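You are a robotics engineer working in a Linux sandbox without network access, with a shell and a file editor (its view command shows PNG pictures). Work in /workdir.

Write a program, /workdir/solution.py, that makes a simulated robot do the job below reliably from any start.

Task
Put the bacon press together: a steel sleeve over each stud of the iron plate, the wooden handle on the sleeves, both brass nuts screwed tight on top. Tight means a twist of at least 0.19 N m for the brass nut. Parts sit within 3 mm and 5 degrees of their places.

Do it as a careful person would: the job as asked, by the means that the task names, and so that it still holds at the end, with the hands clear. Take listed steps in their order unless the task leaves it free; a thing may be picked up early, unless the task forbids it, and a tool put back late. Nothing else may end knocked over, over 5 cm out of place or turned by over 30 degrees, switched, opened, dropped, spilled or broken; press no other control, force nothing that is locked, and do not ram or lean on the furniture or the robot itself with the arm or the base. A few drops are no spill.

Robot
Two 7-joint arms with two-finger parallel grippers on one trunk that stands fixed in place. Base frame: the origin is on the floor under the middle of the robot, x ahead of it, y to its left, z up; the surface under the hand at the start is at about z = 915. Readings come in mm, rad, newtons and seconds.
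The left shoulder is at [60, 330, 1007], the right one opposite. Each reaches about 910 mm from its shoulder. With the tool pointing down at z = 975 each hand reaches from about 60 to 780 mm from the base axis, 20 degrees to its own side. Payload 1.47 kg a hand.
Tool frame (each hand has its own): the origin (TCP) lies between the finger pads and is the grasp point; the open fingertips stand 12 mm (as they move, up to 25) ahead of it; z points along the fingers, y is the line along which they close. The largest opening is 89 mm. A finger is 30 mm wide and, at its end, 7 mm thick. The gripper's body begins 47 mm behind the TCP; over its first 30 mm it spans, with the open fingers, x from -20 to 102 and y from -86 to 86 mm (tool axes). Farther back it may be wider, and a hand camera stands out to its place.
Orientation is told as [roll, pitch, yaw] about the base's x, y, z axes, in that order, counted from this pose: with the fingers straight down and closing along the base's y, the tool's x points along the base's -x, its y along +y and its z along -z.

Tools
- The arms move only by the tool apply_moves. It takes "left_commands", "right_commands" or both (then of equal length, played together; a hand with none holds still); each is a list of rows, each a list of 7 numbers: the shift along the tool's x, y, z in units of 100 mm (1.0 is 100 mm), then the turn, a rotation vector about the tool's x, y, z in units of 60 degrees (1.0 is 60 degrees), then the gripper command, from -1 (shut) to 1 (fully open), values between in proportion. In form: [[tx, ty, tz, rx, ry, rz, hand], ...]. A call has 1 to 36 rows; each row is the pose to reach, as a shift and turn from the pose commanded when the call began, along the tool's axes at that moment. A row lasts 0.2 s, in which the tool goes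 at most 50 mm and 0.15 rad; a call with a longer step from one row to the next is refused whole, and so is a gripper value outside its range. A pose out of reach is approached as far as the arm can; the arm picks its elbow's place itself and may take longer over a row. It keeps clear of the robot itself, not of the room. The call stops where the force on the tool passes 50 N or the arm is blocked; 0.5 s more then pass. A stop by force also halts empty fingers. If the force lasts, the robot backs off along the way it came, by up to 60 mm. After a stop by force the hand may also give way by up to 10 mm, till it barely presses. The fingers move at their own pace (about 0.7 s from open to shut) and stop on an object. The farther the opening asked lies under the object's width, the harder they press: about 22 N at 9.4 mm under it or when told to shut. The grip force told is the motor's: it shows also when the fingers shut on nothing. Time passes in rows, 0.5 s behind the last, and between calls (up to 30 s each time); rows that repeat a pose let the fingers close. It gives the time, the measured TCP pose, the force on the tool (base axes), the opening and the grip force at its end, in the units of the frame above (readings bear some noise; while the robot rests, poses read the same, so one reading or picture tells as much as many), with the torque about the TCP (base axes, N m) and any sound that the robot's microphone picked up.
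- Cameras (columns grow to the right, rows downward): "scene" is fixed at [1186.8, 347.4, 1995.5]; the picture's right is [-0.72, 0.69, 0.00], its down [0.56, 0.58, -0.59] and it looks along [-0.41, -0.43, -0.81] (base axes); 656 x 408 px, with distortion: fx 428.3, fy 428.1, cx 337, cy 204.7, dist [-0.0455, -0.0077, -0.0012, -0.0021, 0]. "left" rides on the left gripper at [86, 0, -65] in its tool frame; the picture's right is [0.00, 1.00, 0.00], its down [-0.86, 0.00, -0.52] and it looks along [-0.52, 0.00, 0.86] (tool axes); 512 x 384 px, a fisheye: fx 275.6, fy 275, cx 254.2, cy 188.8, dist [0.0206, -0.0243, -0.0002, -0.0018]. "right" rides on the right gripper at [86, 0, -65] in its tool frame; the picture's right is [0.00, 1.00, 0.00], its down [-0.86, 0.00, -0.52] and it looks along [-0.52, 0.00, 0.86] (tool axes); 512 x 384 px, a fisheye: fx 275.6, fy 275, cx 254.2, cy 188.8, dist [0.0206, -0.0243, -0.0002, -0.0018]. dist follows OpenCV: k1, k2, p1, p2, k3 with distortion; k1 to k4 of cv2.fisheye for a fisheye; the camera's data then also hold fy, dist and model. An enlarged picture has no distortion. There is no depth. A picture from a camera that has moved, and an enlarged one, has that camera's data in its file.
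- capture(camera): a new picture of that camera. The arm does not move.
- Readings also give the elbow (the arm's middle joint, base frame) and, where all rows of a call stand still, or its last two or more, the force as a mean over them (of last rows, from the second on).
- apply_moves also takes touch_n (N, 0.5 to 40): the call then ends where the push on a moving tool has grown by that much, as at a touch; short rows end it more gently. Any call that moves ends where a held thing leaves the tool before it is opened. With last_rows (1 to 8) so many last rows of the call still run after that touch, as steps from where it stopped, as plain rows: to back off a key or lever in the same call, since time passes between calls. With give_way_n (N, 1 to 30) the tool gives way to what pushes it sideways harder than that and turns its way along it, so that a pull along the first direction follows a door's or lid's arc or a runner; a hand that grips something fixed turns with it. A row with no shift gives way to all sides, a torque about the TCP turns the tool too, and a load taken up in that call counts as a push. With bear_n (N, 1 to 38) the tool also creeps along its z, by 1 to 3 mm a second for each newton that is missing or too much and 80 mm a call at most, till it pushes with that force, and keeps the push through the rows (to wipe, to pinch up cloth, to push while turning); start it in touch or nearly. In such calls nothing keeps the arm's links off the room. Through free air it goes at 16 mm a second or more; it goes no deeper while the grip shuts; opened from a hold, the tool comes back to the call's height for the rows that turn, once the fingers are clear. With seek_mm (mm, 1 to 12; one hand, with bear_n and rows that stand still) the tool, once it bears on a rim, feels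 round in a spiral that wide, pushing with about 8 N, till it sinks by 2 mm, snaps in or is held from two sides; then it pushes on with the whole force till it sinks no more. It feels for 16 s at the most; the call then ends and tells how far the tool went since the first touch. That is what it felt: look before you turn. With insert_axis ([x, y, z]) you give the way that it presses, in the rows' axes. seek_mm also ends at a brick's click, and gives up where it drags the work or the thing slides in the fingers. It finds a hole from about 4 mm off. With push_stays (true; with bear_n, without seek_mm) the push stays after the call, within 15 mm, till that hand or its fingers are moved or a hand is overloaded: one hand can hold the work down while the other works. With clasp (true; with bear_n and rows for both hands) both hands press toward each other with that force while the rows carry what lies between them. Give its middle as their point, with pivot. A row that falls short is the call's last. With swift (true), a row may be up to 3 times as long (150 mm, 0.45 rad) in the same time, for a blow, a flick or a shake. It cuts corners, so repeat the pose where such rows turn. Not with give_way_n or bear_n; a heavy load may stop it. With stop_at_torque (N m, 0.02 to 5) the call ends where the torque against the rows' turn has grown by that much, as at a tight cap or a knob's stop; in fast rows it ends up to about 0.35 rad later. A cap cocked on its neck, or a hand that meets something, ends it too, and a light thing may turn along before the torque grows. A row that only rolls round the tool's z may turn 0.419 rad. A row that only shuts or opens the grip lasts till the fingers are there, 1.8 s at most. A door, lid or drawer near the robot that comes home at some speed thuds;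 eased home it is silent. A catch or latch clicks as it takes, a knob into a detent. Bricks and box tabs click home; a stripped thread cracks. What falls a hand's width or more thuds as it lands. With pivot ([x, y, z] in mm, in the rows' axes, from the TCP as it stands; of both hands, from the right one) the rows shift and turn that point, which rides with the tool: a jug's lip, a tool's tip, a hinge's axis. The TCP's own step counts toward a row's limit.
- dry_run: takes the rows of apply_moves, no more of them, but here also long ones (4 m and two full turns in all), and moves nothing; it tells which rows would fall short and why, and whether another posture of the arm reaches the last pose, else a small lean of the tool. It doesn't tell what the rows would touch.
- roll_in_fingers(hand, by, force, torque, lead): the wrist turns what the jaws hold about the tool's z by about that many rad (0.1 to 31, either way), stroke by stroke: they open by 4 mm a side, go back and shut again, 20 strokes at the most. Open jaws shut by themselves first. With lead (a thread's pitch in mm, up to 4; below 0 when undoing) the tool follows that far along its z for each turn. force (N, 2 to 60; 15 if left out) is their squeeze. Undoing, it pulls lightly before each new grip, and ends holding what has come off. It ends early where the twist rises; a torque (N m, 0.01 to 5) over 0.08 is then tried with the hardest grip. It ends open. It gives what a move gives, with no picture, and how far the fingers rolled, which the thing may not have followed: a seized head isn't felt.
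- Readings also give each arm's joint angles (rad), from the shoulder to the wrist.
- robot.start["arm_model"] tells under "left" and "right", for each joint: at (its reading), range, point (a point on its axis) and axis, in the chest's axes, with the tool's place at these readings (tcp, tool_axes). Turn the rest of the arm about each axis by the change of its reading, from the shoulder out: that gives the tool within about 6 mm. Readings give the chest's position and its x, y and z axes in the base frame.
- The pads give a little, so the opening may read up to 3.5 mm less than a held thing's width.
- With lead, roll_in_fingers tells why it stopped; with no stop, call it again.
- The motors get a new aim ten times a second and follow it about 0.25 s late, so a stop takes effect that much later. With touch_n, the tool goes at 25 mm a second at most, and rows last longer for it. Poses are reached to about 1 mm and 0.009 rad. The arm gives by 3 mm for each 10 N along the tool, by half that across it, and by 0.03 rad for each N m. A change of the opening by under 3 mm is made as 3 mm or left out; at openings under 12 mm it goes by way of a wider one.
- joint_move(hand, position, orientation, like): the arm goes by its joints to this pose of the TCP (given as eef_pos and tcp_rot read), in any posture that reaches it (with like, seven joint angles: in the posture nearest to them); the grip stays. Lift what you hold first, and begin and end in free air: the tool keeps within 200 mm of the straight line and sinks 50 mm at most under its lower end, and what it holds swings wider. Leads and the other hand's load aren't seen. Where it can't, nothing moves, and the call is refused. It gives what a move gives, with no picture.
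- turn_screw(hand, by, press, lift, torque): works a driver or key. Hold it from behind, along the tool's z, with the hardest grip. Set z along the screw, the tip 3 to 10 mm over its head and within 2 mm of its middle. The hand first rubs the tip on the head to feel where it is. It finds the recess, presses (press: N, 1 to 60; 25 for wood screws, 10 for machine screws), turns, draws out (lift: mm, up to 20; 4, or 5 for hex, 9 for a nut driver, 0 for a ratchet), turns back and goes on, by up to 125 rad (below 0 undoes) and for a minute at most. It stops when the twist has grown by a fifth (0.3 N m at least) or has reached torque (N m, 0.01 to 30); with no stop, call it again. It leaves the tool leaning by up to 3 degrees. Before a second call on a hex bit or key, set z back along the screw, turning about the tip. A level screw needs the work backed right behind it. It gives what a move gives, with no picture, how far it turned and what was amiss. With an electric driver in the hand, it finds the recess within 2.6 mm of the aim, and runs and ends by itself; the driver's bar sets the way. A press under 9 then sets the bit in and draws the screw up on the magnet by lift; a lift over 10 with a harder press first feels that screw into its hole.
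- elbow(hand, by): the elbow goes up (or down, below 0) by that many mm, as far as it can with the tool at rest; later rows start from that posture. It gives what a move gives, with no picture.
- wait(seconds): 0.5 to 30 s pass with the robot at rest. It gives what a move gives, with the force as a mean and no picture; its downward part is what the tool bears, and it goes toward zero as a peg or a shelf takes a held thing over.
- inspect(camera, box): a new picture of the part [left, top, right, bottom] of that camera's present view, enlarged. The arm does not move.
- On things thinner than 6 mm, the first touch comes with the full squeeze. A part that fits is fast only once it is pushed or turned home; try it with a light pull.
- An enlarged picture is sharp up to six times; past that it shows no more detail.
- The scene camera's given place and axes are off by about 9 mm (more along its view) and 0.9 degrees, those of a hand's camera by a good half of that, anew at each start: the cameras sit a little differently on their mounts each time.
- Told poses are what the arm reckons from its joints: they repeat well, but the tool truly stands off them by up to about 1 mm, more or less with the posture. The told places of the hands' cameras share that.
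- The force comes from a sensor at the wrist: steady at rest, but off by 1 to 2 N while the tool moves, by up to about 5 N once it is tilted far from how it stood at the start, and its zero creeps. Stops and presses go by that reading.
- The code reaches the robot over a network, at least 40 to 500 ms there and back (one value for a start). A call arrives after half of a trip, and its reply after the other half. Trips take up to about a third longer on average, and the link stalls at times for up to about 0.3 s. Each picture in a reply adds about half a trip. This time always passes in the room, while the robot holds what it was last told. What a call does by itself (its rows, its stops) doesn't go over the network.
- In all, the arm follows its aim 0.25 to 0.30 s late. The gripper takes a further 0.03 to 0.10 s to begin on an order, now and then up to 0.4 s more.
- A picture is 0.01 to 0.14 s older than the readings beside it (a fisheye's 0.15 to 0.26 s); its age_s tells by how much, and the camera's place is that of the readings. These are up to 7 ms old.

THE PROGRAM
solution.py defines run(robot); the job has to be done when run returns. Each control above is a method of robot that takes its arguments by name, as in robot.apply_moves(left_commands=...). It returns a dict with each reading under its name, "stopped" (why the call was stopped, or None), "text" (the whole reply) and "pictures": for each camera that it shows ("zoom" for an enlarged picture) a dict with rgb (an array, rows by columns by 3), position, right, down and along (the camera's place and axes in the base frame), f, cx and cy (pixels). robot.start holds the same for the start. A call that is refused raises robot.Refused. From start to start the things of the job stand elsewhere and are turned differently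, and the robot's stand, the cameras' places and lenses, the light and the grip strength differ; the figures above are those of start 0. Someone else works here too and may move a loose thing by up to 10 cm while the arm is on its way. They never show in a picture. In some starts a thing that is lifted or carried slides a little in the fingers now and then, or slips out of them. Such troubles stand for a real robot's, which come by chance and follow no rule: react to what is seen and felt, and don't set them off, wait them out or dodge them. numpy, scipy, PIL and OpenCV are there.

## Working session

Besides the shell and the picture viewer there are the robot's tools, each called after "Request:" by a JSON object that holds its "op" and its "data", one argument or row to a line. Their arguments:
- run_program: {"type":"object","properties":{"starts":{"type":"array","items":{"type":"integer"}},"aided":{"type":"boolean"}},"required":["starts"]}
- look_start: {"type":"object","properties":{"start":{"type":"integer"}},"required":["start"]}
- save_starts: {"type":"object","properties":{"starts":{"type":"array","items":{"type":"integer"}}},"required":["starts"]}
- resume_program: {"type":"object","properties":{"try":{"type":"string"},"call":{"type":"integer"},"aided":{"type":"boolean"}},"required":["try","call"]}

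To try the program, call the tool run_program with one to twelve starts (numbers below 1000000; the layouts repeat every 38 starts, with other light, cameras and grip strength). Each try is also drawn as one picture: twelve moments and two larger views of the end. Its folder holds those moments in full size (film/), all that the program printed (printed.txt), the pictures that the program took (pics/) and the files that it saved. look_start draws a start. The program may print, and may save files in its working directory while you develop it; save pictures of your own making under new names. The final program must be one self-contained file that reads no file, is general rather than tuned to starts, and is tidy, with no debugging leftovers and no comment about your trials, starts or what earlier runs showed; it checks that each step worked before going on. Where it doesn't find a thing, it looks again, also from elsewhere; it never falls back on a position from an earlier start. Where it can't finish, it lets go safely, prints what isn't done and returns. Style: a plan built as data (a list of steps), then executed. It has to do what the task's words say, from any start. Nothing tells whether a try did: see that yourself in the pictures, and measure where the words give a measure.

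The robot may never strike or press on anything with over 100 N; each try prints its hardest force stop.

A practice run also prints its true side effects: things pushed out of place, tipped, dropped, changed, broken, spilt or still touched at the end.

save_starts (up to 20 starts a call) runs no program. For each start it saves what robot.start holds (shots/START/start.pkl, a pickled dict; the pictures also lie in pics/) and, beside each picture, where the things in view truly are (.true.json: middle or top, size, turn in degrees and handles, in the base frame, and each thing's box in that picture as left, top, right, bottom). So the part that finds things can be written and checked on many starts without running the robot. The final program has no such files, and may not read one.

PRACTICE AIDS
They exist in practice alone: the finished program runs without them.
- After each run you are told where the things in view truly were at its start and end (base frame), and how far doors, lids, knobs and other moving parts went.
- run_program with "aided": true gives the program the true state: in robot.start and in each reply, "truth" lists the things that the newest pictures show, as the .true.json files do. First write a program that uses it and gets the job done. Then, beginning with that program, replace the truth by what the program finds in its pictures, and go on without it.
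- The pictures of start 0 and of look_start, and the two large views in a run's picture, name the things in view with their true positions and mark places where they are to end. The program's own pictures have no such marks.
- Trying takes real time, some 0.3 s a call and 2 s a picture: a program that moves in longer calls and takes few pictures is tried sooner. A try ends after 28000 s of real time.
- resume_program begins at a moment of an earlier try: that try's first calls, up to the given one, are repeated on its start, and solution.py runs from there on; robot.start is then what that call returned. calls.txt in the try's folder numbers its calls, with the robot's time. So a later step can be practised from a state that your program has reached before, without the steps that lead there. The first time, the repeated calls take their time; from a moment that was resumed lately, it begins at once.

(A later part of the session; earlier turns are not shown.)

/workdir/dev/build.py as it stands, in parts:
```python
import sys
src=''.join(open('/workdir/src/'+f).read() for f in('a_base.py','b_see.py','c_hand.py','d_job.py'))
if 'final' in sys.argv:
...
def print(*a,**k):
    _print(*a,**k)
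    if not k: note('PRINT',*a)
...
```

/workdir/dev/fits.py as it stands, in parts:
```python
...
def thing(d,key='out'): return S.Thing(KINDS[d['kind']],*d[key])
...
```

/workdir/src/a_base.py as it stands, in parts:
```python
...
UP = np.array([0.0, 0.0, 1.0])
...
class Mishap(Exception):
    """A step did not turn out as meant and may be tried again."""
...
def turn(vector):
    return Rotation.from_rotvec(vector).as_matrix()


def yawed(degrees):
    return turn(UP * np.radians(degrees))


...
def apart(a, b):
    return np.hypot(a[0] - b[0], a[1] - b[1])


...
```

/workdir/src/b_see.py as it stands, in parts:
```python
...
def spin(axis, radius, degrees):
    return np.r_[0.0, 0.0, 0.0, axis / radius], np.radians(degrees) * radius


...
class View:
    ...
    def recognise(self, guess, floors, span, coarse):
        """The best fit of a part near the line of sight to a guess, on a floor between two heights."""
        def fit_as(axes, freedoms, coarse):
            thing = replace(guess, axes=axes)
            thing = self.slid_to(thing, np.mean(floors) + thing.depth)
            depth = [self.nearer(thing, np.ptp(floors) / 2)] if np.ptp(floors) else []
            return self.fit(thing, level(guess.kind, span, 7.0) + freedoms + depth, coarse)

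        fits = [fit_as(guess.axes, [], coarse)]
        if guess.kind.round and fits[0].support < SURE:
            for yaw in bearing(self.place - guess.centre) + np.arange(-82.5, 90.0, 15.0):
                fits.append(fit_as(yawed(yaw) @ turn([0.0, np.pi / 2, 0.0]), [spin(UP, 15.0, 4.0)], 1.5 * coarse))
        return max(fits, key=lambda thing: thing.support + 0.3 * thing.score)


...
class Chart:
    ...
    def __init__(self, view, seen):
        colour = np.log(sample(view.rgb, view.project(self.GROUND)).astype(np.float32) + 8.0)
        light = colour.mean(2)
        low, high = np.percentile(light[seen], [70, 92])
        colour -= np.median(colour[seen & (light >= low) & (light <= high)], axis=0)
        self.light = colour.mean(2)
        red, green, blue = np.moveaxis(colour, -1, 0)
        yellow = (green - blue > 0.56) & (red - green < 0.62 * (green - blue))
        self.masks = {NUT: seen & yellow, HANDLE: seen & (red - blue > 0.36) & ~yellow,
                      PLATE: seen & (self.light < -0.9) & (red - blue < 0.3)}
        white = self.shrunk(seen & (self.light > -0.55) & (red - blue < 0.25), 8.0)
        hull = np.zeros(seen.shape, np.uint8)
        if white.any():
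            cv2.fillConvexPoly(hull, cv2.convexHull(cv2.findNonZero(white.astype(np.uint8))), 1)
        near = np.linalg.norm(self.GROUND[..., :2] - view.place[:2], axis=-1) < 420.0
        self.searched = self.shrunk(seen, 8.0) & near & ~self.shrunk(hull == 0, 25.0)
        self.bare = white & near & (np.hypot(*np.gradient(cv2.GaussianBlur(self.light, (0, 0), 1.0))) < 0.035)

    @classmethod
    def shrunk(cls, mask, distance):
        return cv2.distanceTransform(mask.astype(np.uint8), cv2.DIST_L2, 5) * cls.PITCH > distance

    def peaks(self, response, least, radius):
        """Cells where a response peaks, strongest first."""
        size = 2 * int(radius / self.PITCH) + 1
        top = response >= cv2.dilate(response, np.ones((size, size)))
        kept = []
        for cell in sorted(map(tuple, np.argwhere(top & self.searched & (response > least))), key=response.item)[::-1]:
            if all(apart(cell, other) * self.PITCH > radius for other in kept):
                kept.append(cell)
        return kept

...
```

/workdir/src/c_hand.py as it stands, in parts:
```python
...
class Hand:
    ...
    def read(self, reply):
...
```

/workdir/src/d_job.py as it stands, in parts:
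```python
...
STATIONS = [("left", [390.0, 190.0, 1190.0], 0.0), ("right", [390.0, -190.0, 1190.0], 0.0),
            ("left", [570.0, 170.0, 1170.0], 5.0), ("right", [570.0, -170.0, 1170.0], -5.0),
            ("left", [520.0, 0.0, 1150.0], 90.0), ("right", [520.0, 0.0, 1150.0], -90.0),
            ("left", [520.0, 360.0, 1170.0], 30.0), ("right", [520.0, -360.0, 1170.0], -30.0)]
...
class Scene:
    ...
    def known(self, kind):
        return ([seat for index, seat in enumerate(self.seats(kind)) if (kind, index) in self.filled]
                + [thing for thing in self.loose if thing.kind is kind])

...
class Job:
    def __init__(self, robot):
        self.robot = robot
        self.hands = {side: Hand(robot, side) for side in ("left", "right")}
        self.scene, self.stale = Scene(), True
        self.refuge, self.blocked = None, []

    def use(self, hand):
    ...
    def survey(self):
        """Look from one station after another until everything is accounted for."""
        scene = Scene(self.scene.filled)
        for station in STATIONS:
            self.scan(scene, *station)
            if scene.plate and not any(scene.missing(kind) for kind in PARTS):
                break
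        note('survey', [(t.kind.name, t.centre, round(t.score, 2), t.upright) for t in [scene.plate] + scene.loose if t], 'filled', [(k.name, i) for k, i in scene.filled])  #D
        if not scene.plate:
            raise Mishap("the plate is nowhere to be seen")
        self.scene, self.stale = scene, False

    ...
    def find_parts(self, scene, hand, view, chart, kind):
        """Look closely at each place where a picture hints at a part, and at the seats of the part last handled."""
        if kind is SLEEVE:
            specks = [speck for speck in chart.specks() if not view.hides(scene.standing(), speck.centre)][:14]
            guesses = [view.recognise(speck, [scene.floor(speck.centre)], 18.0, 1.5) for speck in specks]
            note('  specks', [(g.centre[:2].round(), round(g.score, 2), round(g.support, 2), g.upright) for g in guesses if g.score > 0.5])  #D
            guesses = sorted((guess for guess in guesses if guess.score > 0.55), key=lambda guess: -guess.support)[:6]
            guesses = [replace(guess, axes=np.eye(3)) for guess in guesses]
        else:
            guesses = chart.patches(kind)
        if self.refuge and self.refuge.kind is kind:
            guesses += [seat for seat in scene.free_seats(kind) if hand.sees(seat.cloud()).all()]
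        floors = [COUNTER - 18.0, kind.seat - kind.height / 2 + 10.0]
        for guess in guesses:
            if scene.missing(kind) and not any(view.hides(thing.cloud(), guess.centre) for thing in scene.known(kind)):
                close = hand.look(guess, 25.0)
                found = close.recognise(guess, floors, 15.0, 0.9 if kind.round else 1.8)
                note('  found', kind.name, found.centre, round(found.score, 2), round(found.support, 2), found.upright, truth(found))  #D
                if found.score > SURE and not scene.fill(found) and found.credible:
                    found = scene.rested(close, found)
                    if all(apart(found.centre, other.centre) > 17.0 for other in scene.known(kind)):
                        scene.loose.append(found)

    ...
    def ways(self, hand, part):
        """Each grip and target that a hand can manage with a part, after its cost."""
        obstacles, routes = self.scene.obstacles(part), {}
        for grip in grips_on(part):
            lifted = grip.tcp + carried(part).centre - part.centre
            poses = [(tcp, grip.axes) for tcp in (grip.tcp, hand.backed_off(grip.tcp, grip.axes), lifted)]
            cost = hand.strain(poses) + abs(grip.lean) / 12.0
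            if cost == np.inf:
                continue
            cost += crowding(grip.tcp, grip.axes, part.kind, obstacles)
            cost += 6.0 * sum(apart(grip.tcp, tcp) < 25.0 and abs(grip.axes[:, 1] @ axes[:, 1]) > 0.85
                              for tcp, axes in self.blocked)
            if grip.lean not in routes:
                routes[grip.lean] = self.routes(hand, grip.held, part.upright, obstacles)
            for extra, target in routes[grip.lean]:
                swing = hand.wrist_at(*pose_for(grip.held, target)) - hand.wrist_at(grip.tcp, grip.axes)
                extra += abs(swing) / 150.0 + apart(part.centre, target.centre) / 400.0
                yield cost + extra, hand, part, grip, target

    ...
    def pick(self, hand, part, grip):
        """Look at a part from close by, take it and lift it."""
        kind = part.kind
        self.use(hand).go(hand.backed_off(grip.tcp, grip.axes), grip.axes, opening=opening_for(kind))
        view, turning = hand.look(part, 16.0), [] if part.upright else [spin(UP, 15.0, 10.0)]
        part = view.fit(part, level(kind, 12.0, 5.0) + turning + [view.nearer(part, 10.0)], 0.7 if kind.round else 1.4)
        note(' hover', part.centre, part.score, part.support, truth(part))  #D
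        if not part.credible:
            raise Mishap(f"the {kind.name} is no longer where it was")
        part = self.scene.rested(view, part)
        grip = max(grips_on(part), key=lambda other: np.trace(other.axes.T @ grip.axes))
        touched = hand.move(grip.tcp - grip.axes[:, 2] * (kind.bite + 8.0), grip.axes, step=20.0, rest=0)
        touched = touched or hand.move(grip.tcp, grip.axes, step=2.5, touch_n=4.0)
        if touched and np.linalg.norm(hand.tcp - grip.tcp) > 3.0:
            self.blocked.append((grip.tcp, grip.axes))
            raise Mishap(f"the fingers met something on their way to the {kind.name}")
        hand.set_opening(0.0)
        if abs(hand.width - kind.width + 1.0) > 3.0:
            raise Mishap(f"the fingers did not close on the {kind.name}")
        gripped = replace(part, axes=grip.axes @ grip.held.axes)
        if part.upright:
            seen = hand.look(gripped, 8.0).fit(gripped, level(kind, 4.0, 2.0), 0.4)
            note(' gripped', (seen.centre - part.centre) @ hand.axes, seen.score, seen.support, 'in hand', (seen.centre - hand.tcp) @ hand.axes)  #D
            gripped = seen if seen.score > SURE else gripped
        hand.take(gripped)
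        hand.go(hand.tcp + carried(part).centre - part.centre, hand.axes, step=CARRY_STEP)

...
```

View /tmp/a.png

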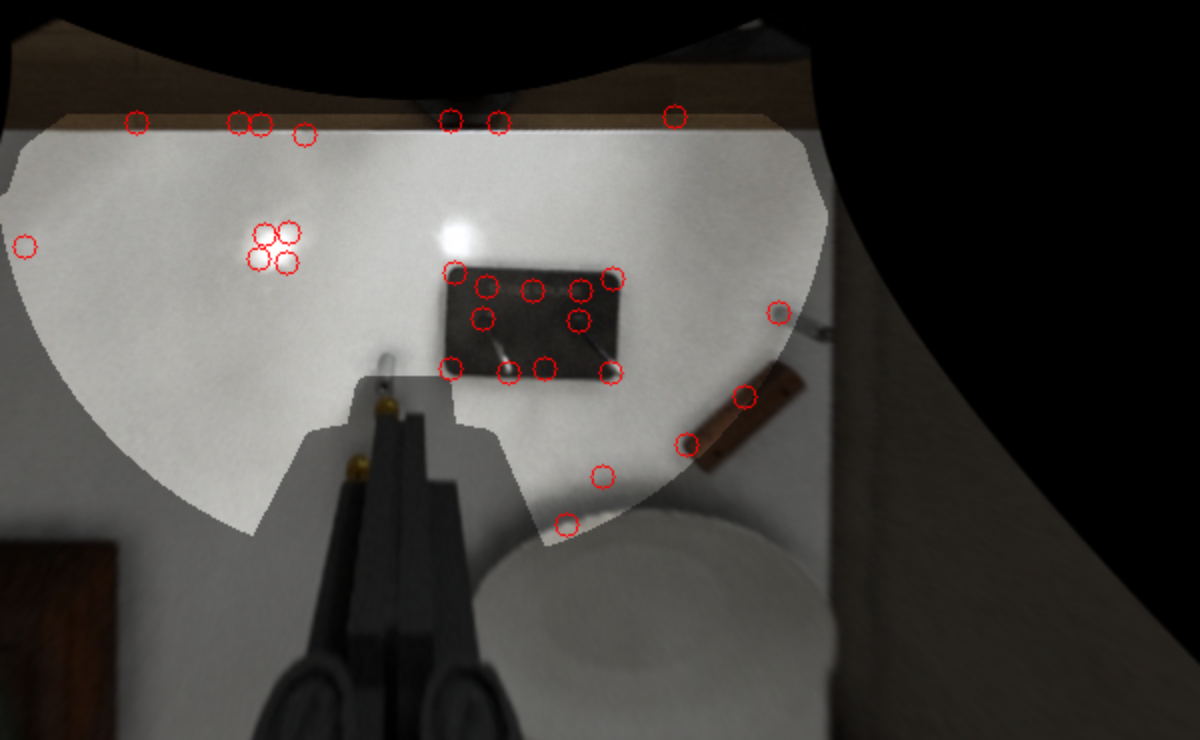

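```bash
cd /workdir && cat > dev/ed.py <<'E'
def edit(p,pairs):
    p='/workdir/src/'+p; s=open(p).read()
    for a,b in pairs:
        assert s.count(a)==1,(p,a,s.count(a))
        s=s.replace(a,b)
    open(p,'w').write(s)
E
python - <<'E'
import sys; sys.path.insert(0,'dev')
from ed import edit
edit('b_see.py',[
('''        def fit_as(axes, freedoms, coarse):''','''        def fit_as(axes, freedoms, coarse, starts):'''),
('''freedoms + depth, coarse)

        fits = [fit_as(guess.axes, [], coarse)]''','''freedoms + depth, coarse, starts if depth else 1)

        fits = [fit_as(guess.axes, [], coarse, 10)]'''),
('''                fits.append(fit_as(yawed(yaw) @ turn([0.0, np.pi / 2, 0.0]), [spin(UP, 15.0, 4.0)], 1.5 * coarse))''',
'''                fits.append(fit_as(yawed(yaw) @ turn([0.0, np.pi / 2, 0.0]), [spin(UP, 15.0, 4.0)], 1.5 * coarse, 2))'''),
('''        self.searched = self.shrunk(seen, 8.0) & near & ~self.shrunk(hull == 0, 25.0)
''','''        self.searched = self.shrunk(seen, 8.0) & near & ~self.shrunk(hull == 0, 25.0)
        self.counter = self.GROUND[~self.shrunk(hull == 0, 8.0)]
'''),
('''    def peaks(self, response''','''    def on_counter(self, thing):
        return (apart(self.counter.T, thing.centre) < self.PITCH).any()

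    def peaks(self, response'''),
])
edit('d_job.py',[
('''        self.refuge, self.blocked = None, []
''','''        self.stations, self.refuge, self.failed_grips = list(STATIONS), None, []
'''),
("        for station in STATIONS:\n            self.scan","        for station in self.stations:\n            self.scan"),
('''            guesses = sorted((guess for guess in guesses if guess.score > 0.55), key=lambda guess: -guess.support)[:6]
            guesses = [replace(guess, axes=np.eye(3)) for guess in guesses]
''','''            guesses = [guess for guess in guesses if guess.score > 0.55 and chart.on_counter(guess)]
            guesses = [replace(guess, axes=np.eye(3)) for guess in sorted(guesses, key=lambda g: -g.support)[:6]]
'''),
('''                    if all(apart(found.centre, other.centre) > 17.0 for other in scene.known(kind)):
''','''                    if chart.on_counter(found) and all(apart(found.centre, t.centre) > 17.0 for t in scene.known(kind)):
'''),
("for tcp, axes in self.blocked)","for tcp, axes in self.failed_grips)"),
('''        if not part.credible:
            raise Mishap(f"the {kind.name} is no longer where it was")
''','''        if not part.credible:
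            self.failed_grips.append((grip.tcp, grip.axes))
            self.stations.append(self.stations.pop(0))
            raise Mishap(f"the {kind.name} is no longer where it was")
'''),
("            self.blocked.append((grip.tcp, grip.axes))","            self.failed_grips.append((grip.tcp, grip.axes))"),
])
E
python dev/build.py; for s in 3 12 7 5 11 15; do echo "=== $s"; grep -n "PRINT" -B7 -A3 runs/025_start$s/log.txt | grep -v "tight" | cut -c1-230 | head -30; done
```

```text
=== 3
76- 579    mv r 10 {} [ 482.21 -139.47 1034.9 ] w 36.0 0.0 F [ 0.4 -0.2  0. ] T [0.02 0.04 0.  ] J [ 0.29 -0.06  0.13  1.91  0.    1.28 -0.1 ] None
77- 582  hover [ 482.97 -140.65  932.56] 1.77 1.06 ('TRUE', array([-0.03, -0.65, -0.44]), 0, -106.0)
78- 585    mv r 3 {} [ 482.91 -140.27  984.1 ] w 36.0 0.2 F [ 0.1 -0.1  0. ] T [0. 0. 0.] J [ 0.29 -0.03  0.13  2.02  0.01  1.15 -0.1 ] None
79- 590    mv r 13 {'touch_n': 4.0} [ 483.71 -139.97  957.4 ] w 36.0 0.0 F [ 0.1 -0.3  0.2] T [0.04 0.01 0.  ] J [ 0.29 -0.01  0.13  2.08  0.    1.07 -0.1 ] None
80- 595    mv r 5 {} [ 483.61 -139.97  957.5 ] w 18.0 28.1 F [0.  0.  0.5] T [0.02 0.01 0.  ] J [ 0.29 -0.01  0.13  2.08  0.    1.07 -0.1 ] None
81- 597  gripped [ 0.49  0.47 -0.  ] 1.64 1.03 in hand [-0.18  0.53 24.48]
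82- 603    mv r 7 {} [ 483.61 -141.07 1044.6 ] w 0.0 22.8 F [ 0.4 -0.1  0. ] T [ 0.01  0.04 -0.01] J [ 0.29 -0.05  0.13  1.88  0.01  1.32 -0.11] stopped in row 6 (right hand): the held thing left the tool; the commanded pose is no
83: 603 PRINT put a sleeve over the first stud: the sleeve slipped out of the right hand
84- 607    mv r 5 {} [ 483.51 -141.17 1044.6 ] w 45.5 0.0 F [ 0.2 -0.2  0.1] T [ 0.02  0.02 -0.01] J [ 0.29 -0.05  0.13  1.88  0.01  1.32 -0.11] None
85- 610    mv r 6 {} [ 389.71 -189.97 1169.4 ] w 45.5 0.1 F [0.2 0.2 0.1] T [-0.03  0.01 -0.01] J [ 0.27 -0.35  0.1   1.8   0.04  1.68 -0.15] None
86- 614    ready [ 389.51 -190.37 1169.7 ] [ 0.43 -0.34 -0.02  1.8  -0.01  1.68 -1.17]
--
352-2149    mv r 4 {} [ 589.31  -89.67 1035.8 ] w 43.9 0.0 F [ 0.8 -1.2 -0.3] T [ 0.17  0.11 -0.01] J [ 0.29  0.38  0.18  1.36 -0.07  1.42 -0.01] None
353-2151    mv r 3 {} [ 534.71 -114.87 1048.6 ] w 43.9 0.0 F [ 0.9 -0.9 -0.6] T [ 0.12  0.13 -0.01] J [ 0.26  0.15  0.18  1.63 -0.03  1.37  0.02] None
354-2153  nut [589.32 -89.97 987.38] 1.83 1.5 ('TRUE', array([0.32, 0.03, 0.38]), 0, 85.0)
355-2153 == take the hands clear
356-2156    mv r 7 {} [ 389.71 -190.37 1169.9 ] w 43.9 0.2 F [ 0.8 -1.  -0.2] T [ 0.13  0.11 -0.01] J [ 0.23 -0.35  0.13  1.8   0.04  1.69 -0.07] None
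357-2159    ready [ 389.71 -190.27 1169.9 ] [ 0.41 -0.34 -0.    1.8  -0.    1.68 -1.17]
358-2162    mv r 8 {} [ 248.21 -419.47 1169.7 ] w 43.9 0.0 F [ 0.8 -1.1 -0.1] T [ 0.15  0.11 -0.01] J [ 0.29 -0.9  -0.3   2.09 -0.26  1.92 -1.57] None
360-2162 cpu 135.9
=== 12
130- 925    mv l 7 {} [ 568.67  252.66 1034.3 ] w 45.6 0.0 F [-0.1  0.9  0.2] T [-0.14  0.   -0.01] J [ 0.33  0.13 -0.19  1.7   0.02  1.32 -1.78] None
131- 927  hover [570.7  256.03 923.4 ] 1.98 1.66 ('TRUE', array([-1.3 ,  2.03, -0.6 ]), 0, -111.0)
132- 929    mv l 4 {} [570.47 255.56 966.7 ] w 46.0 0.1 F [0.  0.5 0.3] T [-0.08  0.01  0.01] J [ 0.31  0.16 -0.18  1.84  0.03  1.14 -1.81] None
133- 935    mv l 11 {'touch_n': 4.0} [571.17 255.16 942.8 ] w 46.0 0.0 F [-0.4  0.6  0.1] T [-0.09 -0.06  0.  ] J [ 0.31  0.18 -0.17  1.9   0.03  1.06 -1.81] None
134- 939    mv l 5 {} [571.17 255.26 942.9 ] w 27.9 28.2 F [-0.1  0.4  0.1] T [-0.06 -0.03 -0.01] J [ 0.31  0.18 -0.17  1.9   0.03  1.06 -1.81] None
135- 940  gripped [ 0.54  0.69 -0.  ] 1.35 0.8 in hand [ 0.04  1.16 18.69]
136- 944    mv l 7 {} [ 570.57  255.26 1033.9 ] w 0.0 22.4 F [-0.1  0.5  0.1] T [-0.08 -0.02  0.  ] J [ 0.3   0.13 -0.17  1.7   0.02  1.31 -1.8 ] stopped in row 7 (left hand): the held thing left the tool; the commanded pose is no
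137: 944 PRINT put the handle on the sleeves: the handle slipped out of the left hand
138- 947    mv l 5 {} [ 570.67  255.26 1033.9 ] w 46.0 0.0 F [ 0.   0.7 -0.1] T [-0.11  0.    0.  ] J [ 0.3   0.13 -0.17  1.7   0.02  1.31 -1.8 ] None
139- 950    mv l 7 {} [ 389.47  189.26 1169.9 ] w 46.0 0.1 F [-0.3  0.7 -0.2] T [-0.11 -0.05  0.  ] J [ 0.41 -0.34 -0.    1.8  -0.01  1.68 -1.52] None
140- 951    ready [ 389.67  191.76 1170.1 ] [ 0.35 -0.34  0.04  1.8   0.01  1.69 -1.18]
--
167-1038    mv l 4 {} [543.37 254.56 966.5 ] w 45.6 0.1 F [0.1 0.7 0.1] T [-0.11  0.02  0.  ] J [ 0.11  0.07  0.05  1.96 -0.01  1.11  0.87] None
168-1042    mv l 11 {'touch_n': 4.0} [544.77 256.06 942.3 ] w 45.6 0.0 F [-0.1  0.5  0.2] T [-0.08 -0.01  0.01] J [ 0.11  0.1   0.05  2.   -0.01  1.05  0.86] None
169-1044    mv l 5 {} [544.87 254.96 942.7 ] w 27.9 28.3 F [0.  0.6 0. ] T [-0.1   0.03 -0.01] J [ 0.11  0.1   0.05  2.   -0.01  1.05  0.86] None
170-1046  gripped [-0.53  1.67 -0.  ] 1.59 1.03 in hand [-0.8   1.15 19.05]
171-1050    mv l 7 {} [ 544.07  255.46 1034.  ] w 27.9 27.4 F [-0.1  0.7 -0.7] T [-0.09 -0.02  0.  ] J [ 0.11  0.04  0.05  1.8  -0.    1.3   0.86] None
172-1055 HEARD heard: thud
173-1055    mv l 20 {} [ 535.17  194.16 1034.4 ] w 0.0 22.5 F [-0.1  0.5  0.5] T [-0.09 -0.01  0.  ] J [ 0.16  0.05  0.13  1.78 -0.01  1.3  -0.04] stopped in row 9 (left hand): the held thing left the tool; the commanded pose is n
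174:1055 PRINT put the handle on the sleeves: the handle slipped out of the left hand
175-1058    mv l 5 {} [ 535.37  194.46 1034.1 ] w 45.6 0.0 F [-0.2  0.4  0. ] T [-0.06 -0.02  0.  ] J [ 0.16  0.06  0.13  1.78 -0.01  1.3  -0.04] None
176-1061    mv l 6 {} [ 390.07  190.36 1170.7 ] w 45.6 0.0 F [-0.5  0.3 -0.2] T [-0.05 -0.08  0.  ] J [ 0.19 -0.35  0.16  1.79  0.05  1.69  0.02] None
177-1064    ready [ 389.27  192.26 1169.8 ] [ 0.39 -0.35  0.01  1.8   0.    1.68 -1.18]
--
339-2008    mv l 4 {} [ 552.97   30.46 1035.9 ] w 43.5 0.0 F [-0.1  0.6 -0.4] T [-0.09 -0.02  0.  ] J [ 0.31  0.37  0.32  1.38 -0.12  1.41 -0.66] None
340-2010    mv l 7 {} [ 502.07   63.06 1048.6 ] w 43.5 0.1 F [-0.1  0.6 -0.4] T [-0.08 -0.01  0.  ] J [ 0.32  0.13  0.25  1.65 -0.03  1.36  0.02] None
341-2012  nut [552.7   29.79 987.5 ] 1.66 1.18 ('TRUE', array([-1.3 ,  0.79,  0.5 ]), 0, -114.0)
342-2012 == take the hands clear
343-2015    mv l 7 {} [ 389.47  190.56 1169.8 ] w 43.5 0.0 F [ 0.   0.9 -0.5] T [-0.13 -0.01  0.  ] J [ 0.23 -0.34  0.13  1.8   0.04  1.69 -0.19] None
344-2017    ready [ 389.37  191.66 1169.9 ] [ 0.39 -0.34  0.01  1.8   0.    1.68 -1.17]
=== 7
102- 796    mv l 3 {} [514.19 242.65 984.6 ] w 35.9 0.1 F [-0.2 -0.1 -0.1] T [ 0.01 -0.03  0.01] J [ 0.28 -0.03 -0.09  2.02 -0.01  1.15 -1.11] None
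103- 800    mv l 13 {'touch_n': 4.0} [515.09 242.75 956.4 ] w 35.9 0.0 F [ 0.  -0.1  0.3] T [0.01 0.   0.01] J [ 0.28 -0.   -0.09  2.08 -0.01  1.07 -1.11] None
104- 803    mv l 5 {} [514.99 242.75 956.5 ] w 17.9 28.1 F [0.  0.1 0.1] T [-0.02  0.    0.01] J [ 0.28 -0.   -0.09  2.08 -0.01  1.07 -1.11] None
105- 805  gripped [-0.27 -0.13  0.  ] 1.48 0.84 in hand [-0.08  0.19 23.29]
106- 809    mv l 7 {} [ 514.69  243.15 1047.6 ] w 17.9 27.7 F [-0.4 -0.2 -0.3] T [ 0.02 -0.06  0.01] J [ 0.28 -0.05 -0.08  1.87 -0.01  1.32 -1.11] None
107- 811 HEARD heard: thud
108- 811    mv l 14 {} [ 526.39  184.75 1047.2 ] w 0.0 22.5 F [-0.1 -0.1 -0.1] T [ 0.02 -0.01  0.01] J [ 0.33  0.04 -0.02  1.77  0.    1.34 -1.09] stopped in row 4 (left hand): the held thing left the tool; the commanded pose is n
109: 811 PRINT put a sleeve over the second stud: the sleeve slipped out of the left hand
110- 814    mv l 5 {} [ 526.19  184.75 1047.2 ] w 45.6 0.0 F [-0.3  0.   0. ] T [ 0.01 -0.03  0.01] J [ 0.33  0.04 -0.02  1.77  0.01  1.33 -1.09] None
111- 817    mv l 6 {} [ 389.59  189.35 1169.9 ] w 45.6 0.0 F [ 0.  -0.1  0. ] T [0.01 0.02 0.  ] J [ 0.36 -0.34  0.03  1.8   0.01  1.68 -1.  ] None
112- 818    ready [ 388.99  190.85 1170.  ] [ 0.39 -0.34  0.01  1.8   0.01  1.68 -1.18]
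--
287-1833    mv r 4 {} [ 522.18  -89.37 1035.8 ] w 43.7 0.1 F [-0.1 -0.1 -0.3] T [ 0.03 -0.02  0.  ] J [ 0.32  0.15  0.17  1.67 -0.02  1.33  1.09] None
288-1835    mv r 10 {} [ 470.48 -117.07 1049.  ] w 43.7 0.1 F [ 0.  -0.1 -0.2] T [0.03 0.   0.01] J [ 0.29 -0.06  0.19  1.87  0.01  1.33 -0.01] None
289-1837  nut [523.02 -89.57 987.14] 1.79 1.47 ('TRUE', array([ 1.02, -0.57,  0.14]), 0, -106.0)
290-1837 == take the hands clear
291-1839    mv r 6 {} [ 388.98 -190.47 1168.8 ] w 43.7 0.1 F [-0.4  0.2 -0.3] T [-0.01 -0.07  0.  ] J [ 0.25 -0.35  0.11  1.8   0.04  1.69 -0.12] None
292-1841    ready [ 390.68 -191.07 1169.9 ] [ 0.42 -0.34 -0.01  1.8  -0.01  1.69 -1.17]
293-1844    mv r 8 {} [ 248.58 -419.07 1169.1 ] w 43.7 0.1 F [-0.1 -0.3 -0.3] T [ 0.05 -0.03  0.  ] J [ 0.3  -0.9  -0.31  2.09 -0.26  1.92 -1.55] None
295-1844 cpu 127.79
=== 5
195-1200    mv r 8 {} [ 390.43 -190.24 1170.1 ] w 43.8 0.1 F [-0.4 -0.4  0.2] T [ 0.05 -0.07 -0.01] J [ 0.28 -0.34  0.09  1.79  0.04  1.69 -0.57] None
196-1202    ready [ 389.93 -189.74 1169.6 ] [ 0.38 -0.34  0.02  1.8   0.01  1.69 -1.18]
197-1205    mv r 9 {} [ 451.33   80.16 1037.1 ] w 43.8 0.1 F [-0.4  0.3 -0.2] T [-0.04 -0.06 -0.01] J [ 0.57  0.32  0.29  1.44 -0.09  1.39 -0.18] None
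198-1206  hover [452.44  82.73 921.96] 1.83 1.26 ('TRUE', array([-0.56,  1.73, -0.04]), 0, 163.0)
199-1209    mv r 4 {} [453.03  83.16 963.8 ] w 43.8 0.1 F [-0.1  0.2  0.7] T [-0.03 -0.03 -0.01] J [ 0.56  0.35  0.29  1.61 -0.11  1.19 -0.16] None
200-1213    mv r 10 {'touch_n': 4.0} [452.43  82.66 942.7 ] w 43.8 0.0 F [-0.4 -0.2  0.4] T [ 0.01 -0.07 -0.01] J [ 0.56  0.36  0.29  1.66 -0.11  1.14 -0.16] None
201-1215    mv r 5 {} [452.43  82.66 942.9 ] w 0.0 20.1 F [-0.4  0.   0.3] T [-0.02 -0.06 -0.01] J [ 0.56  0.36  0.29  1.66 -0.11  1.14 -0.16] None
202:1215 PRINT put the second nut on: the fingers did not close on the nut
203-1218    mv r 5 {} [452.43  82.66 942.9 ] w 46.5 0.0 F [-0.3 -0.2  0.1] T [ 0.01 -0.05 -0.01] J [ 0.56  0.36  0.29  1.66 -0.11  1.14 -0.16] None
204-1221    mv r 11 {} [ 452.33   83.16 1035.4 ] w 46.5 0.1 F [-0.1  0.1  0.3] T [-0.03 -0.02 -0.02] J [ 0.57  0.33  0.3   1.43 -0.1   1.39 -0.17] None
205-1224    mv r 9 {} [ 391.03 -190.64 1170.6 ] w 46.5 0.0 F [0.  0.2 0.4] T [-0.05 -0.01 -0.02] J [ 0.37 -0.34  0.02  1.8   0.01  1.68 -0.65] None
--
295-2264    mv r 4 {} [ 567.73 -143.94 1036.1 ] w 43.8 0.0 F [0.1 0.3 0.4] T [-0.06  0.02  0.  ] J [ 0.17  0.22  0.21  1.58 -0.04  1.35 -0.5 ] None
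296-2268    mv r 6 {} [ 511.53 -164.34 1048.4 ] w 43.8 0.1 F [0.2 0.5 0.5] T [-0.09  0.03 -0.01] J [ 0.18  0.    0.18  1.8  -0.01  1.33  0.01] None
297-2270  nut [ 568.19 -142.93  986.01] 1.75 1.34 ('TRUE', array([ 0.19,  1.07, -0.99]), 0, 102.0)
298-2270 == take the hands clear
299-2274    mv r 6 {} [ 390.43 -190.14 1169.9 ] w 43.8 0.0 F [-0.1  0.4  0. ] T [-0.07 -0.02  0.  ] J [ 0.18 -0.35  0.16  1.8   0.05  1.68 -0.  ] None
300-2278    ready [ 389.73 -188.94 1170.3 ] [ 0.38 -0.34  0.02  1.8   0.    1.68 -1.17]
301-2281    mv r 8 {} [ 250.33 -420.84 1169.8 ] w 43.8 0.1 F [0.2 0.4 0.1] T [-0.07  0.02 -0.01] J [ 0.27 -0.88 -0.3   2.08 -0.25  1.91 -1.58] None
303-2281 cpu 148.01
=== 11
149-1144    mv l 10 {} [ 389.33  190.08 1169.7 ] w 35.7 0.1 F [ 0.7  0.4 -0.5] T [-0.06  0.09  0.01] J [ 0.37 -0.5   0.02  1.97  0.02  1.49 -0.07] None
150-1147    ready [ 391.63  189.48 1170.6 ] [ 0.4  -0.34  0.    1.8   0.    1.69 -1.17]
151-1150    mv l 6 {} [ 482.53  162.08 1034.3 ] w 46.5 0.0 F [ 0.3  0.3 -0.5] T [-0.05  0.03  0.02] J [ 0.39 -0.09 -0.01  1.95 -0.    1.28 -1.2 ] None
152-1152  hover [483.49 161.45 922.87] 2.03 1.6 ('TRUE', array([ 2.49,  0.45, -1.13]), 0, -91.0)
153-1155    mv l 4 {} [483.33 161.08 966.8 ] w 46.5 0.0 F [ 0.2  0.5 -0.6] T [-0.07  0.03  0.04] J [ 0.38 -0.05 -0.    2.09  0.    1.09 -1.2 ] None
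154-1159    mv l 11 {'touch_n': 4.0} [483.13 160.38 942.9 ] w 46.5 0.1 F [ 0.3  0.5 -0.2] T [-0.06  0.03  0.04] J [ 0.38 -0.02 -0.    2.14  0.    1.03 -1.2 ] None
155-1163    mv l 5 {} [483.13 160.38 943.1 ] w 0.0 21.4 F [ 0.3  0.3 -0.4] T [-0.04  0.04  0.04] J [ 0.38 -0.02 -0.    2.14  0.    1.03 -1.2 ] None
156:1163 PRINT put the handle on the sleeves: the fingers did not close on the handle
157-1165    mv l 5 {} [483.13 160.28 943.1 ] w 45.9 0.1 F [ 0.2  0.6 -0.5] T [-0.09  0.02  0.03] J [ 0.38 -0.02 -0.    2.14  0.    1.03 -1.2 ] None
158-1169    mv l 11 {} [ 483.63  160.68 1035.9 ] w 45.9 0.0 F [ 0.4  0.7 -0.5] T [-0.1   0.05  0.02] J [ 0.38 -0.08  0.    1.94  0.    1.29 -1.2 ] None
159-1172    mv l 6 {} [ 389.93  190.98 1169.6 ] w 45.9 0.1 F [ 0.3  0.9 -0.2] T [-0.13  0.04  0.04] J [ 0.38 -0.35  0.01  1.81  0.01  1.68 -1.19] None
--
306-2133    mv r 4 {} [ 521.11 -125.09 1035.9 ] w 43.5 0.1 F [-0.3 -1.2  0.2] T [ 0.17 -0.07 -0.01] J [ 0.27  0.09  0.15  1.74 -0.01  1.32  1.4 ] None
307-2137    mv r 12 {} [ 467.31 -149.09 1048.6 ] w 43.5 0.1 F [-0.1 -0.9  0.2] T [ 0.13 -0.04 -0.01] J [ 0.27 -0.12  0.14  1.93  0.02  1.32 -0.01] None
308-2139  nut [ 521.25 -124.92  987.8 ] 2.01 1.64 ('TRUE', array([-0.75,  0.08,  0.8 ]), 0, 83.0)
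309-2139 == take the hands clear
310-2141    mv r 5 {} [ 390.11 -189.99 1170.7 ] w 43.5 0.1 F [-0.6 -0.8  0.6] T [ 0.11 -0.09 -0.01] J [ 0.26 -0.35  0.11  1.8   0.04  1.68 -0.06] None
311-2144    ready [ 389.31 -190.09 1170.  ] [ 0.43 -0.35 -0.03  1.8  -0.01  1.68 -1.16]
312-2147    mv r 8 {} [ 249.81 -419.69 1170.8 ] w 43.5 0.0 F [-0.3 -1.   0.3] T [ 0.15 -0.05 -0.01] J [ 0.31 -0.89 -0.32  2.08 -0.26  1.92 -1.55] None
314-2147 cpu 189.41
=== 15
183-1100    mv r 8 {} [ 389.73 -190.45 1169.2 ] w 44.4 0.1 F [ 0.5  0.1 -0.4] T [-0.02  0.07 -0.01] J [ 0.33 -0.35  0.05  1.8   0.02  1.69 -0.95] None
184-1101    ready [ 390.63 -189.35 1170.7 ] [ 0.37 -0.34  0.02  1.8   0.01  1.68 -1.18]
185-1105    mv r 12 {} [ 640.03 -109.35 1036.1 ] w 44.4 0.0 F [0.1 0.  0.3] T [-0.01  0.03  0.  ] J [ 0.34  0.36  0.04  1.43 -0.04  1.19  0.13] None
186-1107  hover [ 660.89 -103.78  922.7 ] 1.96 1.64 ('TRUE', array([0.89, 0.22, 0.7 ]), 0, 61.0)
187-1110    mv r 4 {} [ 655.43 -105.05  966.4 ] w 44.4 0.1 F [0.2 0.1 0.5] T [-0.02  0.04 -0.01] J [ 0.34  0.44  0.04  1.51 -0.04  1.02  0.13] None
188-1113    mv r 10 {'touch_n': 4.0} [ 658.03 -104.75  945.  ] w 44.4 0.1 F [0.4 0.1 0.1] T [-0.02  0.06  0.  ] J [ 0.33  0.46  0.04  1.54 -0.04  0.96  0.12] None
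189-1116    mv r 5 {} [ 658.03 -104.85  945.2 ] w 0.0 22.6 F [0.5 0.2 0.3] T [-0.04  0.09  0.  ] J [ 0.33  0.46  0.04  1.54 -0.04  0.96  0.12] None
190:1116 PRINT put the second nut on: the fingers did not close on the nut
191-1119    mv r 5 {} [ 658.03 -104.85  945.2 ] w 46.0 0.1 F [0.5 0.  0.2] T [-0.01  0.07  0.  ] J [ 0.33  0.46  0.04  1.54 -0.04  0.96  0.12] None
192-1122    mv r 11 {} [ 642.73 -109.15 1037.3 ] w 46.0 0.1 F [0.5 0.2 0.1] T [-0.03  0.08 -0.02] J [ 0.33  0.36  0.04  1.42 -0.03  1.18  0.12] None
193-1126    mv r 9 {} [ 389.83 -190.85 1170.7 ] w 46.0 0.1 F [0.3 0.  0. ] T [-0.01  0.06  0.  ] J [ 0.38 -0.5   0.02  1.97 -0.01  1.49  0.14] None
--
280-2047    mv r 4 {} [ 561.43 -124.05 1035.6 ] w 43.7 0.0 F [0.  0.  0.4] T [-0.01  0.   -0.01] J [ 0.18  0.22  0.24  1.58 -0.05  1.35 -0.71] None
281-2052    mv r 7 {} [ 505.33 -147.15 1048.3 ] w 43.7 0.1 F [0.3 0.  0.2] T [-0.01  0.03 -0.01] J [0.18 0.01 0.2  1.8  0.   1.34 0.01] None
282-2054  nut [ 560.99 -124.99  986.83] 2.11 1.71 ('TRUE', array([ 0.99,  1.01, -0.17]), 0, 24.0)
283-2054 == take the hands clear
284-2058    mv r 6 {} [ 389.03 -189.45 1170.2 ] w 43.7 0.0 F [0.4 0.2 0.3] T [-0.03  0.06  0.  ] J [ 0.18 -0.35  0.17  1.8   0.06  1.69 -0.04] None
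285-2061    ready [ 390.73 -189.45 1170.3 ] [ 0.37 -0.34  0.02  1.8   0.01  1.69 -1.18]
286-2065    mv r 8 {} [ 249.53 -420.25 1170.4 ] w 43.7 0.0 F [0.2 0.1 0.2] T [-0.02  0.02 -0.01] J [ 0.28 -0.89 -0.31  2.08 -0.25  1.92 -1.58] None
288-2065 cpu 112.0
```

```bash
cd /workdir && cat > dev/summ.py <<'E'
import sys,glob,re,numpy as np
for d in sorted(glob.glob(f'/workdir/runs/{sys.argv[1]}_start*'),key=lambda d:int(d.split('start')[1])):
    L=open(d+'/log.txt').read().splitlines()
    rolls=[re.sub(r'.* roll ([\d.]+) ([\d.]+) .*\] ([\d.]+|None) (\d+|None) (.*)',lambda m:f"{m[2]}:{m[3]}"+('*' if 'torque asked' in m[5] else '' if m[5]=='None' else '?'+m[5][:40]),l) for l in L if ' roll ' in l]
    J=np.array([[float(x) for x in re.search(r'J \[(.*?)\]',l)[1].split()] for l in L if ' J [' in l])
    print(d.split('/')[-1],'real',L[-1].split()[0],L[-1].split()[-1],'touch',sum('TOUCHED' in l for l in L),'slid',sum(' slid' in l for l in L),'j1max',np.abs(J[:,0]).max(),'j7max',np.abs(J[:,6]).max(),' '.join(rolls))
E
python dev/summ.py 025; for s in 3 4 5 9 10 11 12 15 17 7 18; do echo "== $s"; grep " confirm\| nut \[" runs/025_start$s/log.txt | grep -v found | tail -14 | sed 's/.*, \([0-9]*\), \(-*[0-9.]*\))/\2/' | tr '\n' ' '; echo; done
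```

```text
025_start3 real 2162 135.9 touch 1 slid 1 j1max 1.26 j7max 2.77 0.36:12.01 0.36:12.01 0.36:12.01 0.36:4.14?it turns too hard, or the strokes slip,  0.26:0.37* 0.36:12.01 0.36:12.01 0.36:12.01 0.36:1.92*
025_start4 real 2201 186.46 touch 0 slid 0 j1max 1.11 j7max 2.77 0.36:12.01 0.36:12.01 0.36:12.01 0.36:3.53* 0.36:12.01 0.36:12.01 0.36:12.01 0.36:6.44 0.26:0.02*
025_start5 real 2281 148.01 touch 0 slid 1 j1max 1.3 j7max 2.69 0.36:12.01 0.36:12.01 0.36:12.01 0.36:7.0 0.26:0.02* 0.36:12.01 0.36:12.01 0.36:12.01 0.36:6.46*
025_start7 real 1844 127.79 touch 1 slid 0 j1max 1.15 j7max 2.68 0.36:12.01 0.36:12.01 0.36:12.01 0.36:1.92* 0.36:12.01 0.36:12.01 0.36:12.01 0.36:3.67*
025_start9 real 2165 207.19 touch 0 slid 0 j1max 1.2 j7max 2.77 0.36:12.01 0.36:12.01 0.36:12.01 0.36:7.0 0.26:0.02* 0.36:12.01 0.36:12.01 0.36:12.01 0.36:5.48?it turns too hard, or the strokes slip,  0.26:2.43*
025_start10 real 1666 91.7 touch 0 slid 0 j1max 1.0 j7max 2.77 0.36:12.01 0.36:12.01 0.36:12.01 0.36:6.16* 0.36:12.01 0.36:12.01 0.36:12.01 0.36:2.63*
025_start11 real 2147 189.41 touch 0 slid 0 j1max 1.21 j7max 2.76 0.36:12.01 0.36:12.01 0.36:12.01 0.36:5.72* 0.36:12.01 0.36:12.01 0.36:12.01 0.36:7.0 0.26:0.02*
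025_start12 real 2019 122.0 touch 1 slid 1 j1max 1.3 j7max 3.06 0.36:12.01 0.36:12.01 0.36:12.01 0.36:7.0 0.26:0.02* 0.36:12.01 0.36:12.01 0.36:12.01 0.36:2.5*
025_start15 real 2065 112.0 touch 0 slid 0 j1max 1.11 j7max 2.77 0.36:12.01 0.36:12.01 0.36:12.01 0.36:2.98* 0.36:12.01 0.36:12.01 0.36:12.01 0.36:7.0 0.26:0.02*
025_start16 real 3082 751.6 touch 0 slid 0 j1max 1.29 j7max 2.77 
025_start17 real 1859 123.07 touch 1 slid 0 j1max 0.91 j7max 2.69 0.36:12.01 0.36:12.01 0.36:12.01 0.36:7.0 0.26:4.0 0.26:0.17* 0.36:12.01 0.36:12.01 0.36:12.01 0.36:2.65*
025_start18 real 2086 186.99 touch 0 slid 0 j1max 1.15 j7max 2.76 0.36:12.01 0.36:12.01 0.36:12.01 0.36:2.41* 0.36:12.01 0.36:12.01 0.36:12.01 0.36:7.0 0.26:0.02*
== 3
-89.0 113.0 -64.0 -64.0 -32.0 1.0 33.0 -93.0 -93.0 113.0 145.0 177.0 -151.0 85.0 
== 4
-98.0 8.0 22.0 22.0 53.0 83.0 113.0 -7.0 7.0 42.0 78.0 111.0 -24.0 -24.0 
== 5
-86.0 118.0 133.0 118.0 150.0 -178.0 -145.0 90.0 90.0 133.0 165.0 -166.0 -135.0 102.0 
== 9
-23.0 -172.0 -172.0 -139.0 -106.0 -73.0 164.0 164.0 -23.0 12.0 46.0 79.0 -44.0 -44.0 
== 10
117.0 -92.0 -60.0 -29.0 -29.0 4.0 37.0 71.0 -59.0 -60.0 -29.0 2.0 34.0 -87.0 
== 11
-86.0 -1.0 109.0 -1.0 30.0 62.0 94.0 -28.0 109.0 141.0 172.0 -156.0 83.0 83.0 
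== 12
85.0 -20.0 -87.0 -20.0 12.0 46.0 80.0 -49.0 -50.0 -87.0 -55.0 -22.0 13.0 -114.0 
== 15
-84.0 153.0 55.0 153.0 -175.0 -143.0 -111.0 124.0 54.0 87.0 120.0 154.0 24.0 24.0 
== 17
37.0 -175.0 37.0 71.0 104.0 137.0 10.0 8.0 8.0 -176.0 -143.0 -110.0 -78.0 155.0 
== 7
37.0 -115.0 -79.0 -91.0 -91.0 -59.0 -29.0 3.0 -118.0 -79.0 -46.0 -13.0 19.0 -106.0 
== 18
-109.0 -150.0 14.0 14.0 48.0 81.0 114.0 -15.0 -150.0 -116.0 -83.0 -49.0 -180.0 -180.0 
```

```bash
cd /workdir && grep -n "screw the first" -A70 runs/025_start9/log.txt | cut -c1-250 | grep -v "J \[.*None" ; for s in 3 4 5 9 10 11 12 15 17 7 18; do echo -n "$s: "; grep " w 2[56]\.[0-9] " runs/025_start$s/log.txt | head -3 | sed 's/.* w \([0-9.]* [0-9.]*\) .*/\1/' | tr '\n' ';'; echo; done; grep -n " J \[.* -*3\.0[0-9]\]" runs/025_start12/log.txt | cut -c1-250
```

```text
231:1360 == screw the first nut tight
233-1364    ready [ 390.86 -189.39 1170.1 ] [ 0.41 -0.34 -0.    1.8  -0.    1.69 -1.17]
235-1369  nut [441.03 -32.46 992.67] 1.72 1.22 ('TRUE', array([ 1.03, -0.46, -0.33]), 0, -172.0)
242-1447  roll 12.0 0.36 [ 0.53  1.27 17.23] [-0.003, 0.005, 1.222] 12.01 5 None
243-1450  nut [441.14 -30.74 990.54] 2.24 1.75 ('TRUE', array([ 1.14,  1.26, -0.46]), 0, -139.0)
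248-1542  roll 12.0 0.36 [ 0.02 -0.85 17.96] [0.003, 0.007, 1.787] 12.01 5 None
249-1545  nut [440.3  -30.62 988.43] 2.32 1.8 ('TRUE', array([ 0.3 ,  1.38, -1.57]), 0, -106.0)
254-1634  roll 12.0 0.36 [ 0.25 -1.07 20.57] [0.005, -0.005, 2.348] 12.01 5 None
255-1636  nut [439.47 -31.96 986.67] 2.49 2.12 ('TRUE', array([ 0.47,  0.04, -1.33]), 0, -73.0)
260-1696  roll 7.0 0.36 [ 0.68 -0.63 22.13] [-0.005, 0.004, 1.63] 7.0 3 None
261-1698  nut [439.85 -31.23 986.32] 2.05 1.49 ('TRUE', array([ 0.85,  1.77, -0.68]), 0, 164.0)
263-1721  roll 4.0 0.26 [ 0.21  0.04 23.78] [0.0, 0.0, 1.496] 0.02 2 the twist at the wrist rose to the torque asked for
267-1730  nut [439.78 -33.18 986.52] 2.02 1.57 ('TRUE', array([ 0.78, -0.18, -0.48]), 0, 164.0)
268-1730 == screw the second nut tight
270-1735    ready [ 390.66 -189.09 1169.6 ] [ 0.41 -0.34 -0.01  1.8   0.    1.68 -1.17]
272-1739  nut [ 469.25 -118.05  992.44] 1.7 1.28 ('TRUE', array([ 0.25, -0.05, -0.56]), 0, -23.0)
276-1807  roll 12.0 0.36 [ 1.31  0.85 16.76] [0.007, 0.0, 1.047] 12.01 5 None
277-1809  nut [ 470.15 -116.67  990.78] 2.2 1.74 ('TRUE', array([ 1.15,  1.33, -1.22]), 0, 12.0)
282-1901  roll 12.0 0.36 [-0.39 -0.52 17.42] [0.004, 0.004, 1.611] 12.01 5 None
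283-1904  nut [ 469.27 -116.56  988.78] 1.84 1.41 ('TRUE', array([ 0.27,  1.44, -1.22]), 0, 46.0)
288-1989  roll 12.0 0.36 [ 0.89 -0.64 20.12] [0.014, 0.0, 2.178] 12.01 5 None
289-1991  nut [ 469.51 -117.56  986.67] 1.95 1.37 ('TRUE', array([ 0.51,  0.44, -1.33]), 0, 79.0)
293-2086  roll 7.0 0.36 [ 0.65 -1.03 22.93] [0.002, 0.0, 2.552] 5.48 6 it turns too hard, or the strokes slip, at about 0.30 N m
294-2088  nut [ 468.83 -118.5   986.86] 2.47 1.94 ('TRUE', array([-0.17,  0.5 , -0.14]), 0, -44.0)
299-2150  roll 4.0 0.26 [ 0.32 -0.19 23.24] [-0.004, 0.0, 3.128] 2.43 4 the twist at the wrist rose to the torque asked for
3: 25.6 27.6;25.6 28.0;25.6 28.1;
4: 26.0 27.8;26.0 28.0;26.0 28.2;
5: 25.9 28.2;25.9 28.1;25.9 27.6;
9: 25.3 24.1;25.3 23.6;25.3 24.1;
10: 25.5 27.9;25.5 27.9;25.5 28.1;
11: 26.1 28.0;26.1 28.1;26.1 28.0;
12: 25.6 27.4;25.3 27.7;25.6 27.7;
15: 25.3 28.4;25.3 28.5;25.3 27.3;
17: 25.6 28.1;25.6 28.0;25.6 27.7;
7: 25.7 27.9;25.7 28.4;25.7 27.5;
18: 25.6 28.5;25.6 27.5;25.6 28.1;
2:   3    mv r 10 {} [ 390.3 -189.2 1169.6] w 88.7 0.0 F [ 0.2  0.  -0.2] T [-0.01  0.04  0.  ] J [-0.9  -0.64  0.8   1.77  0.46  1.82  3.06] None
```

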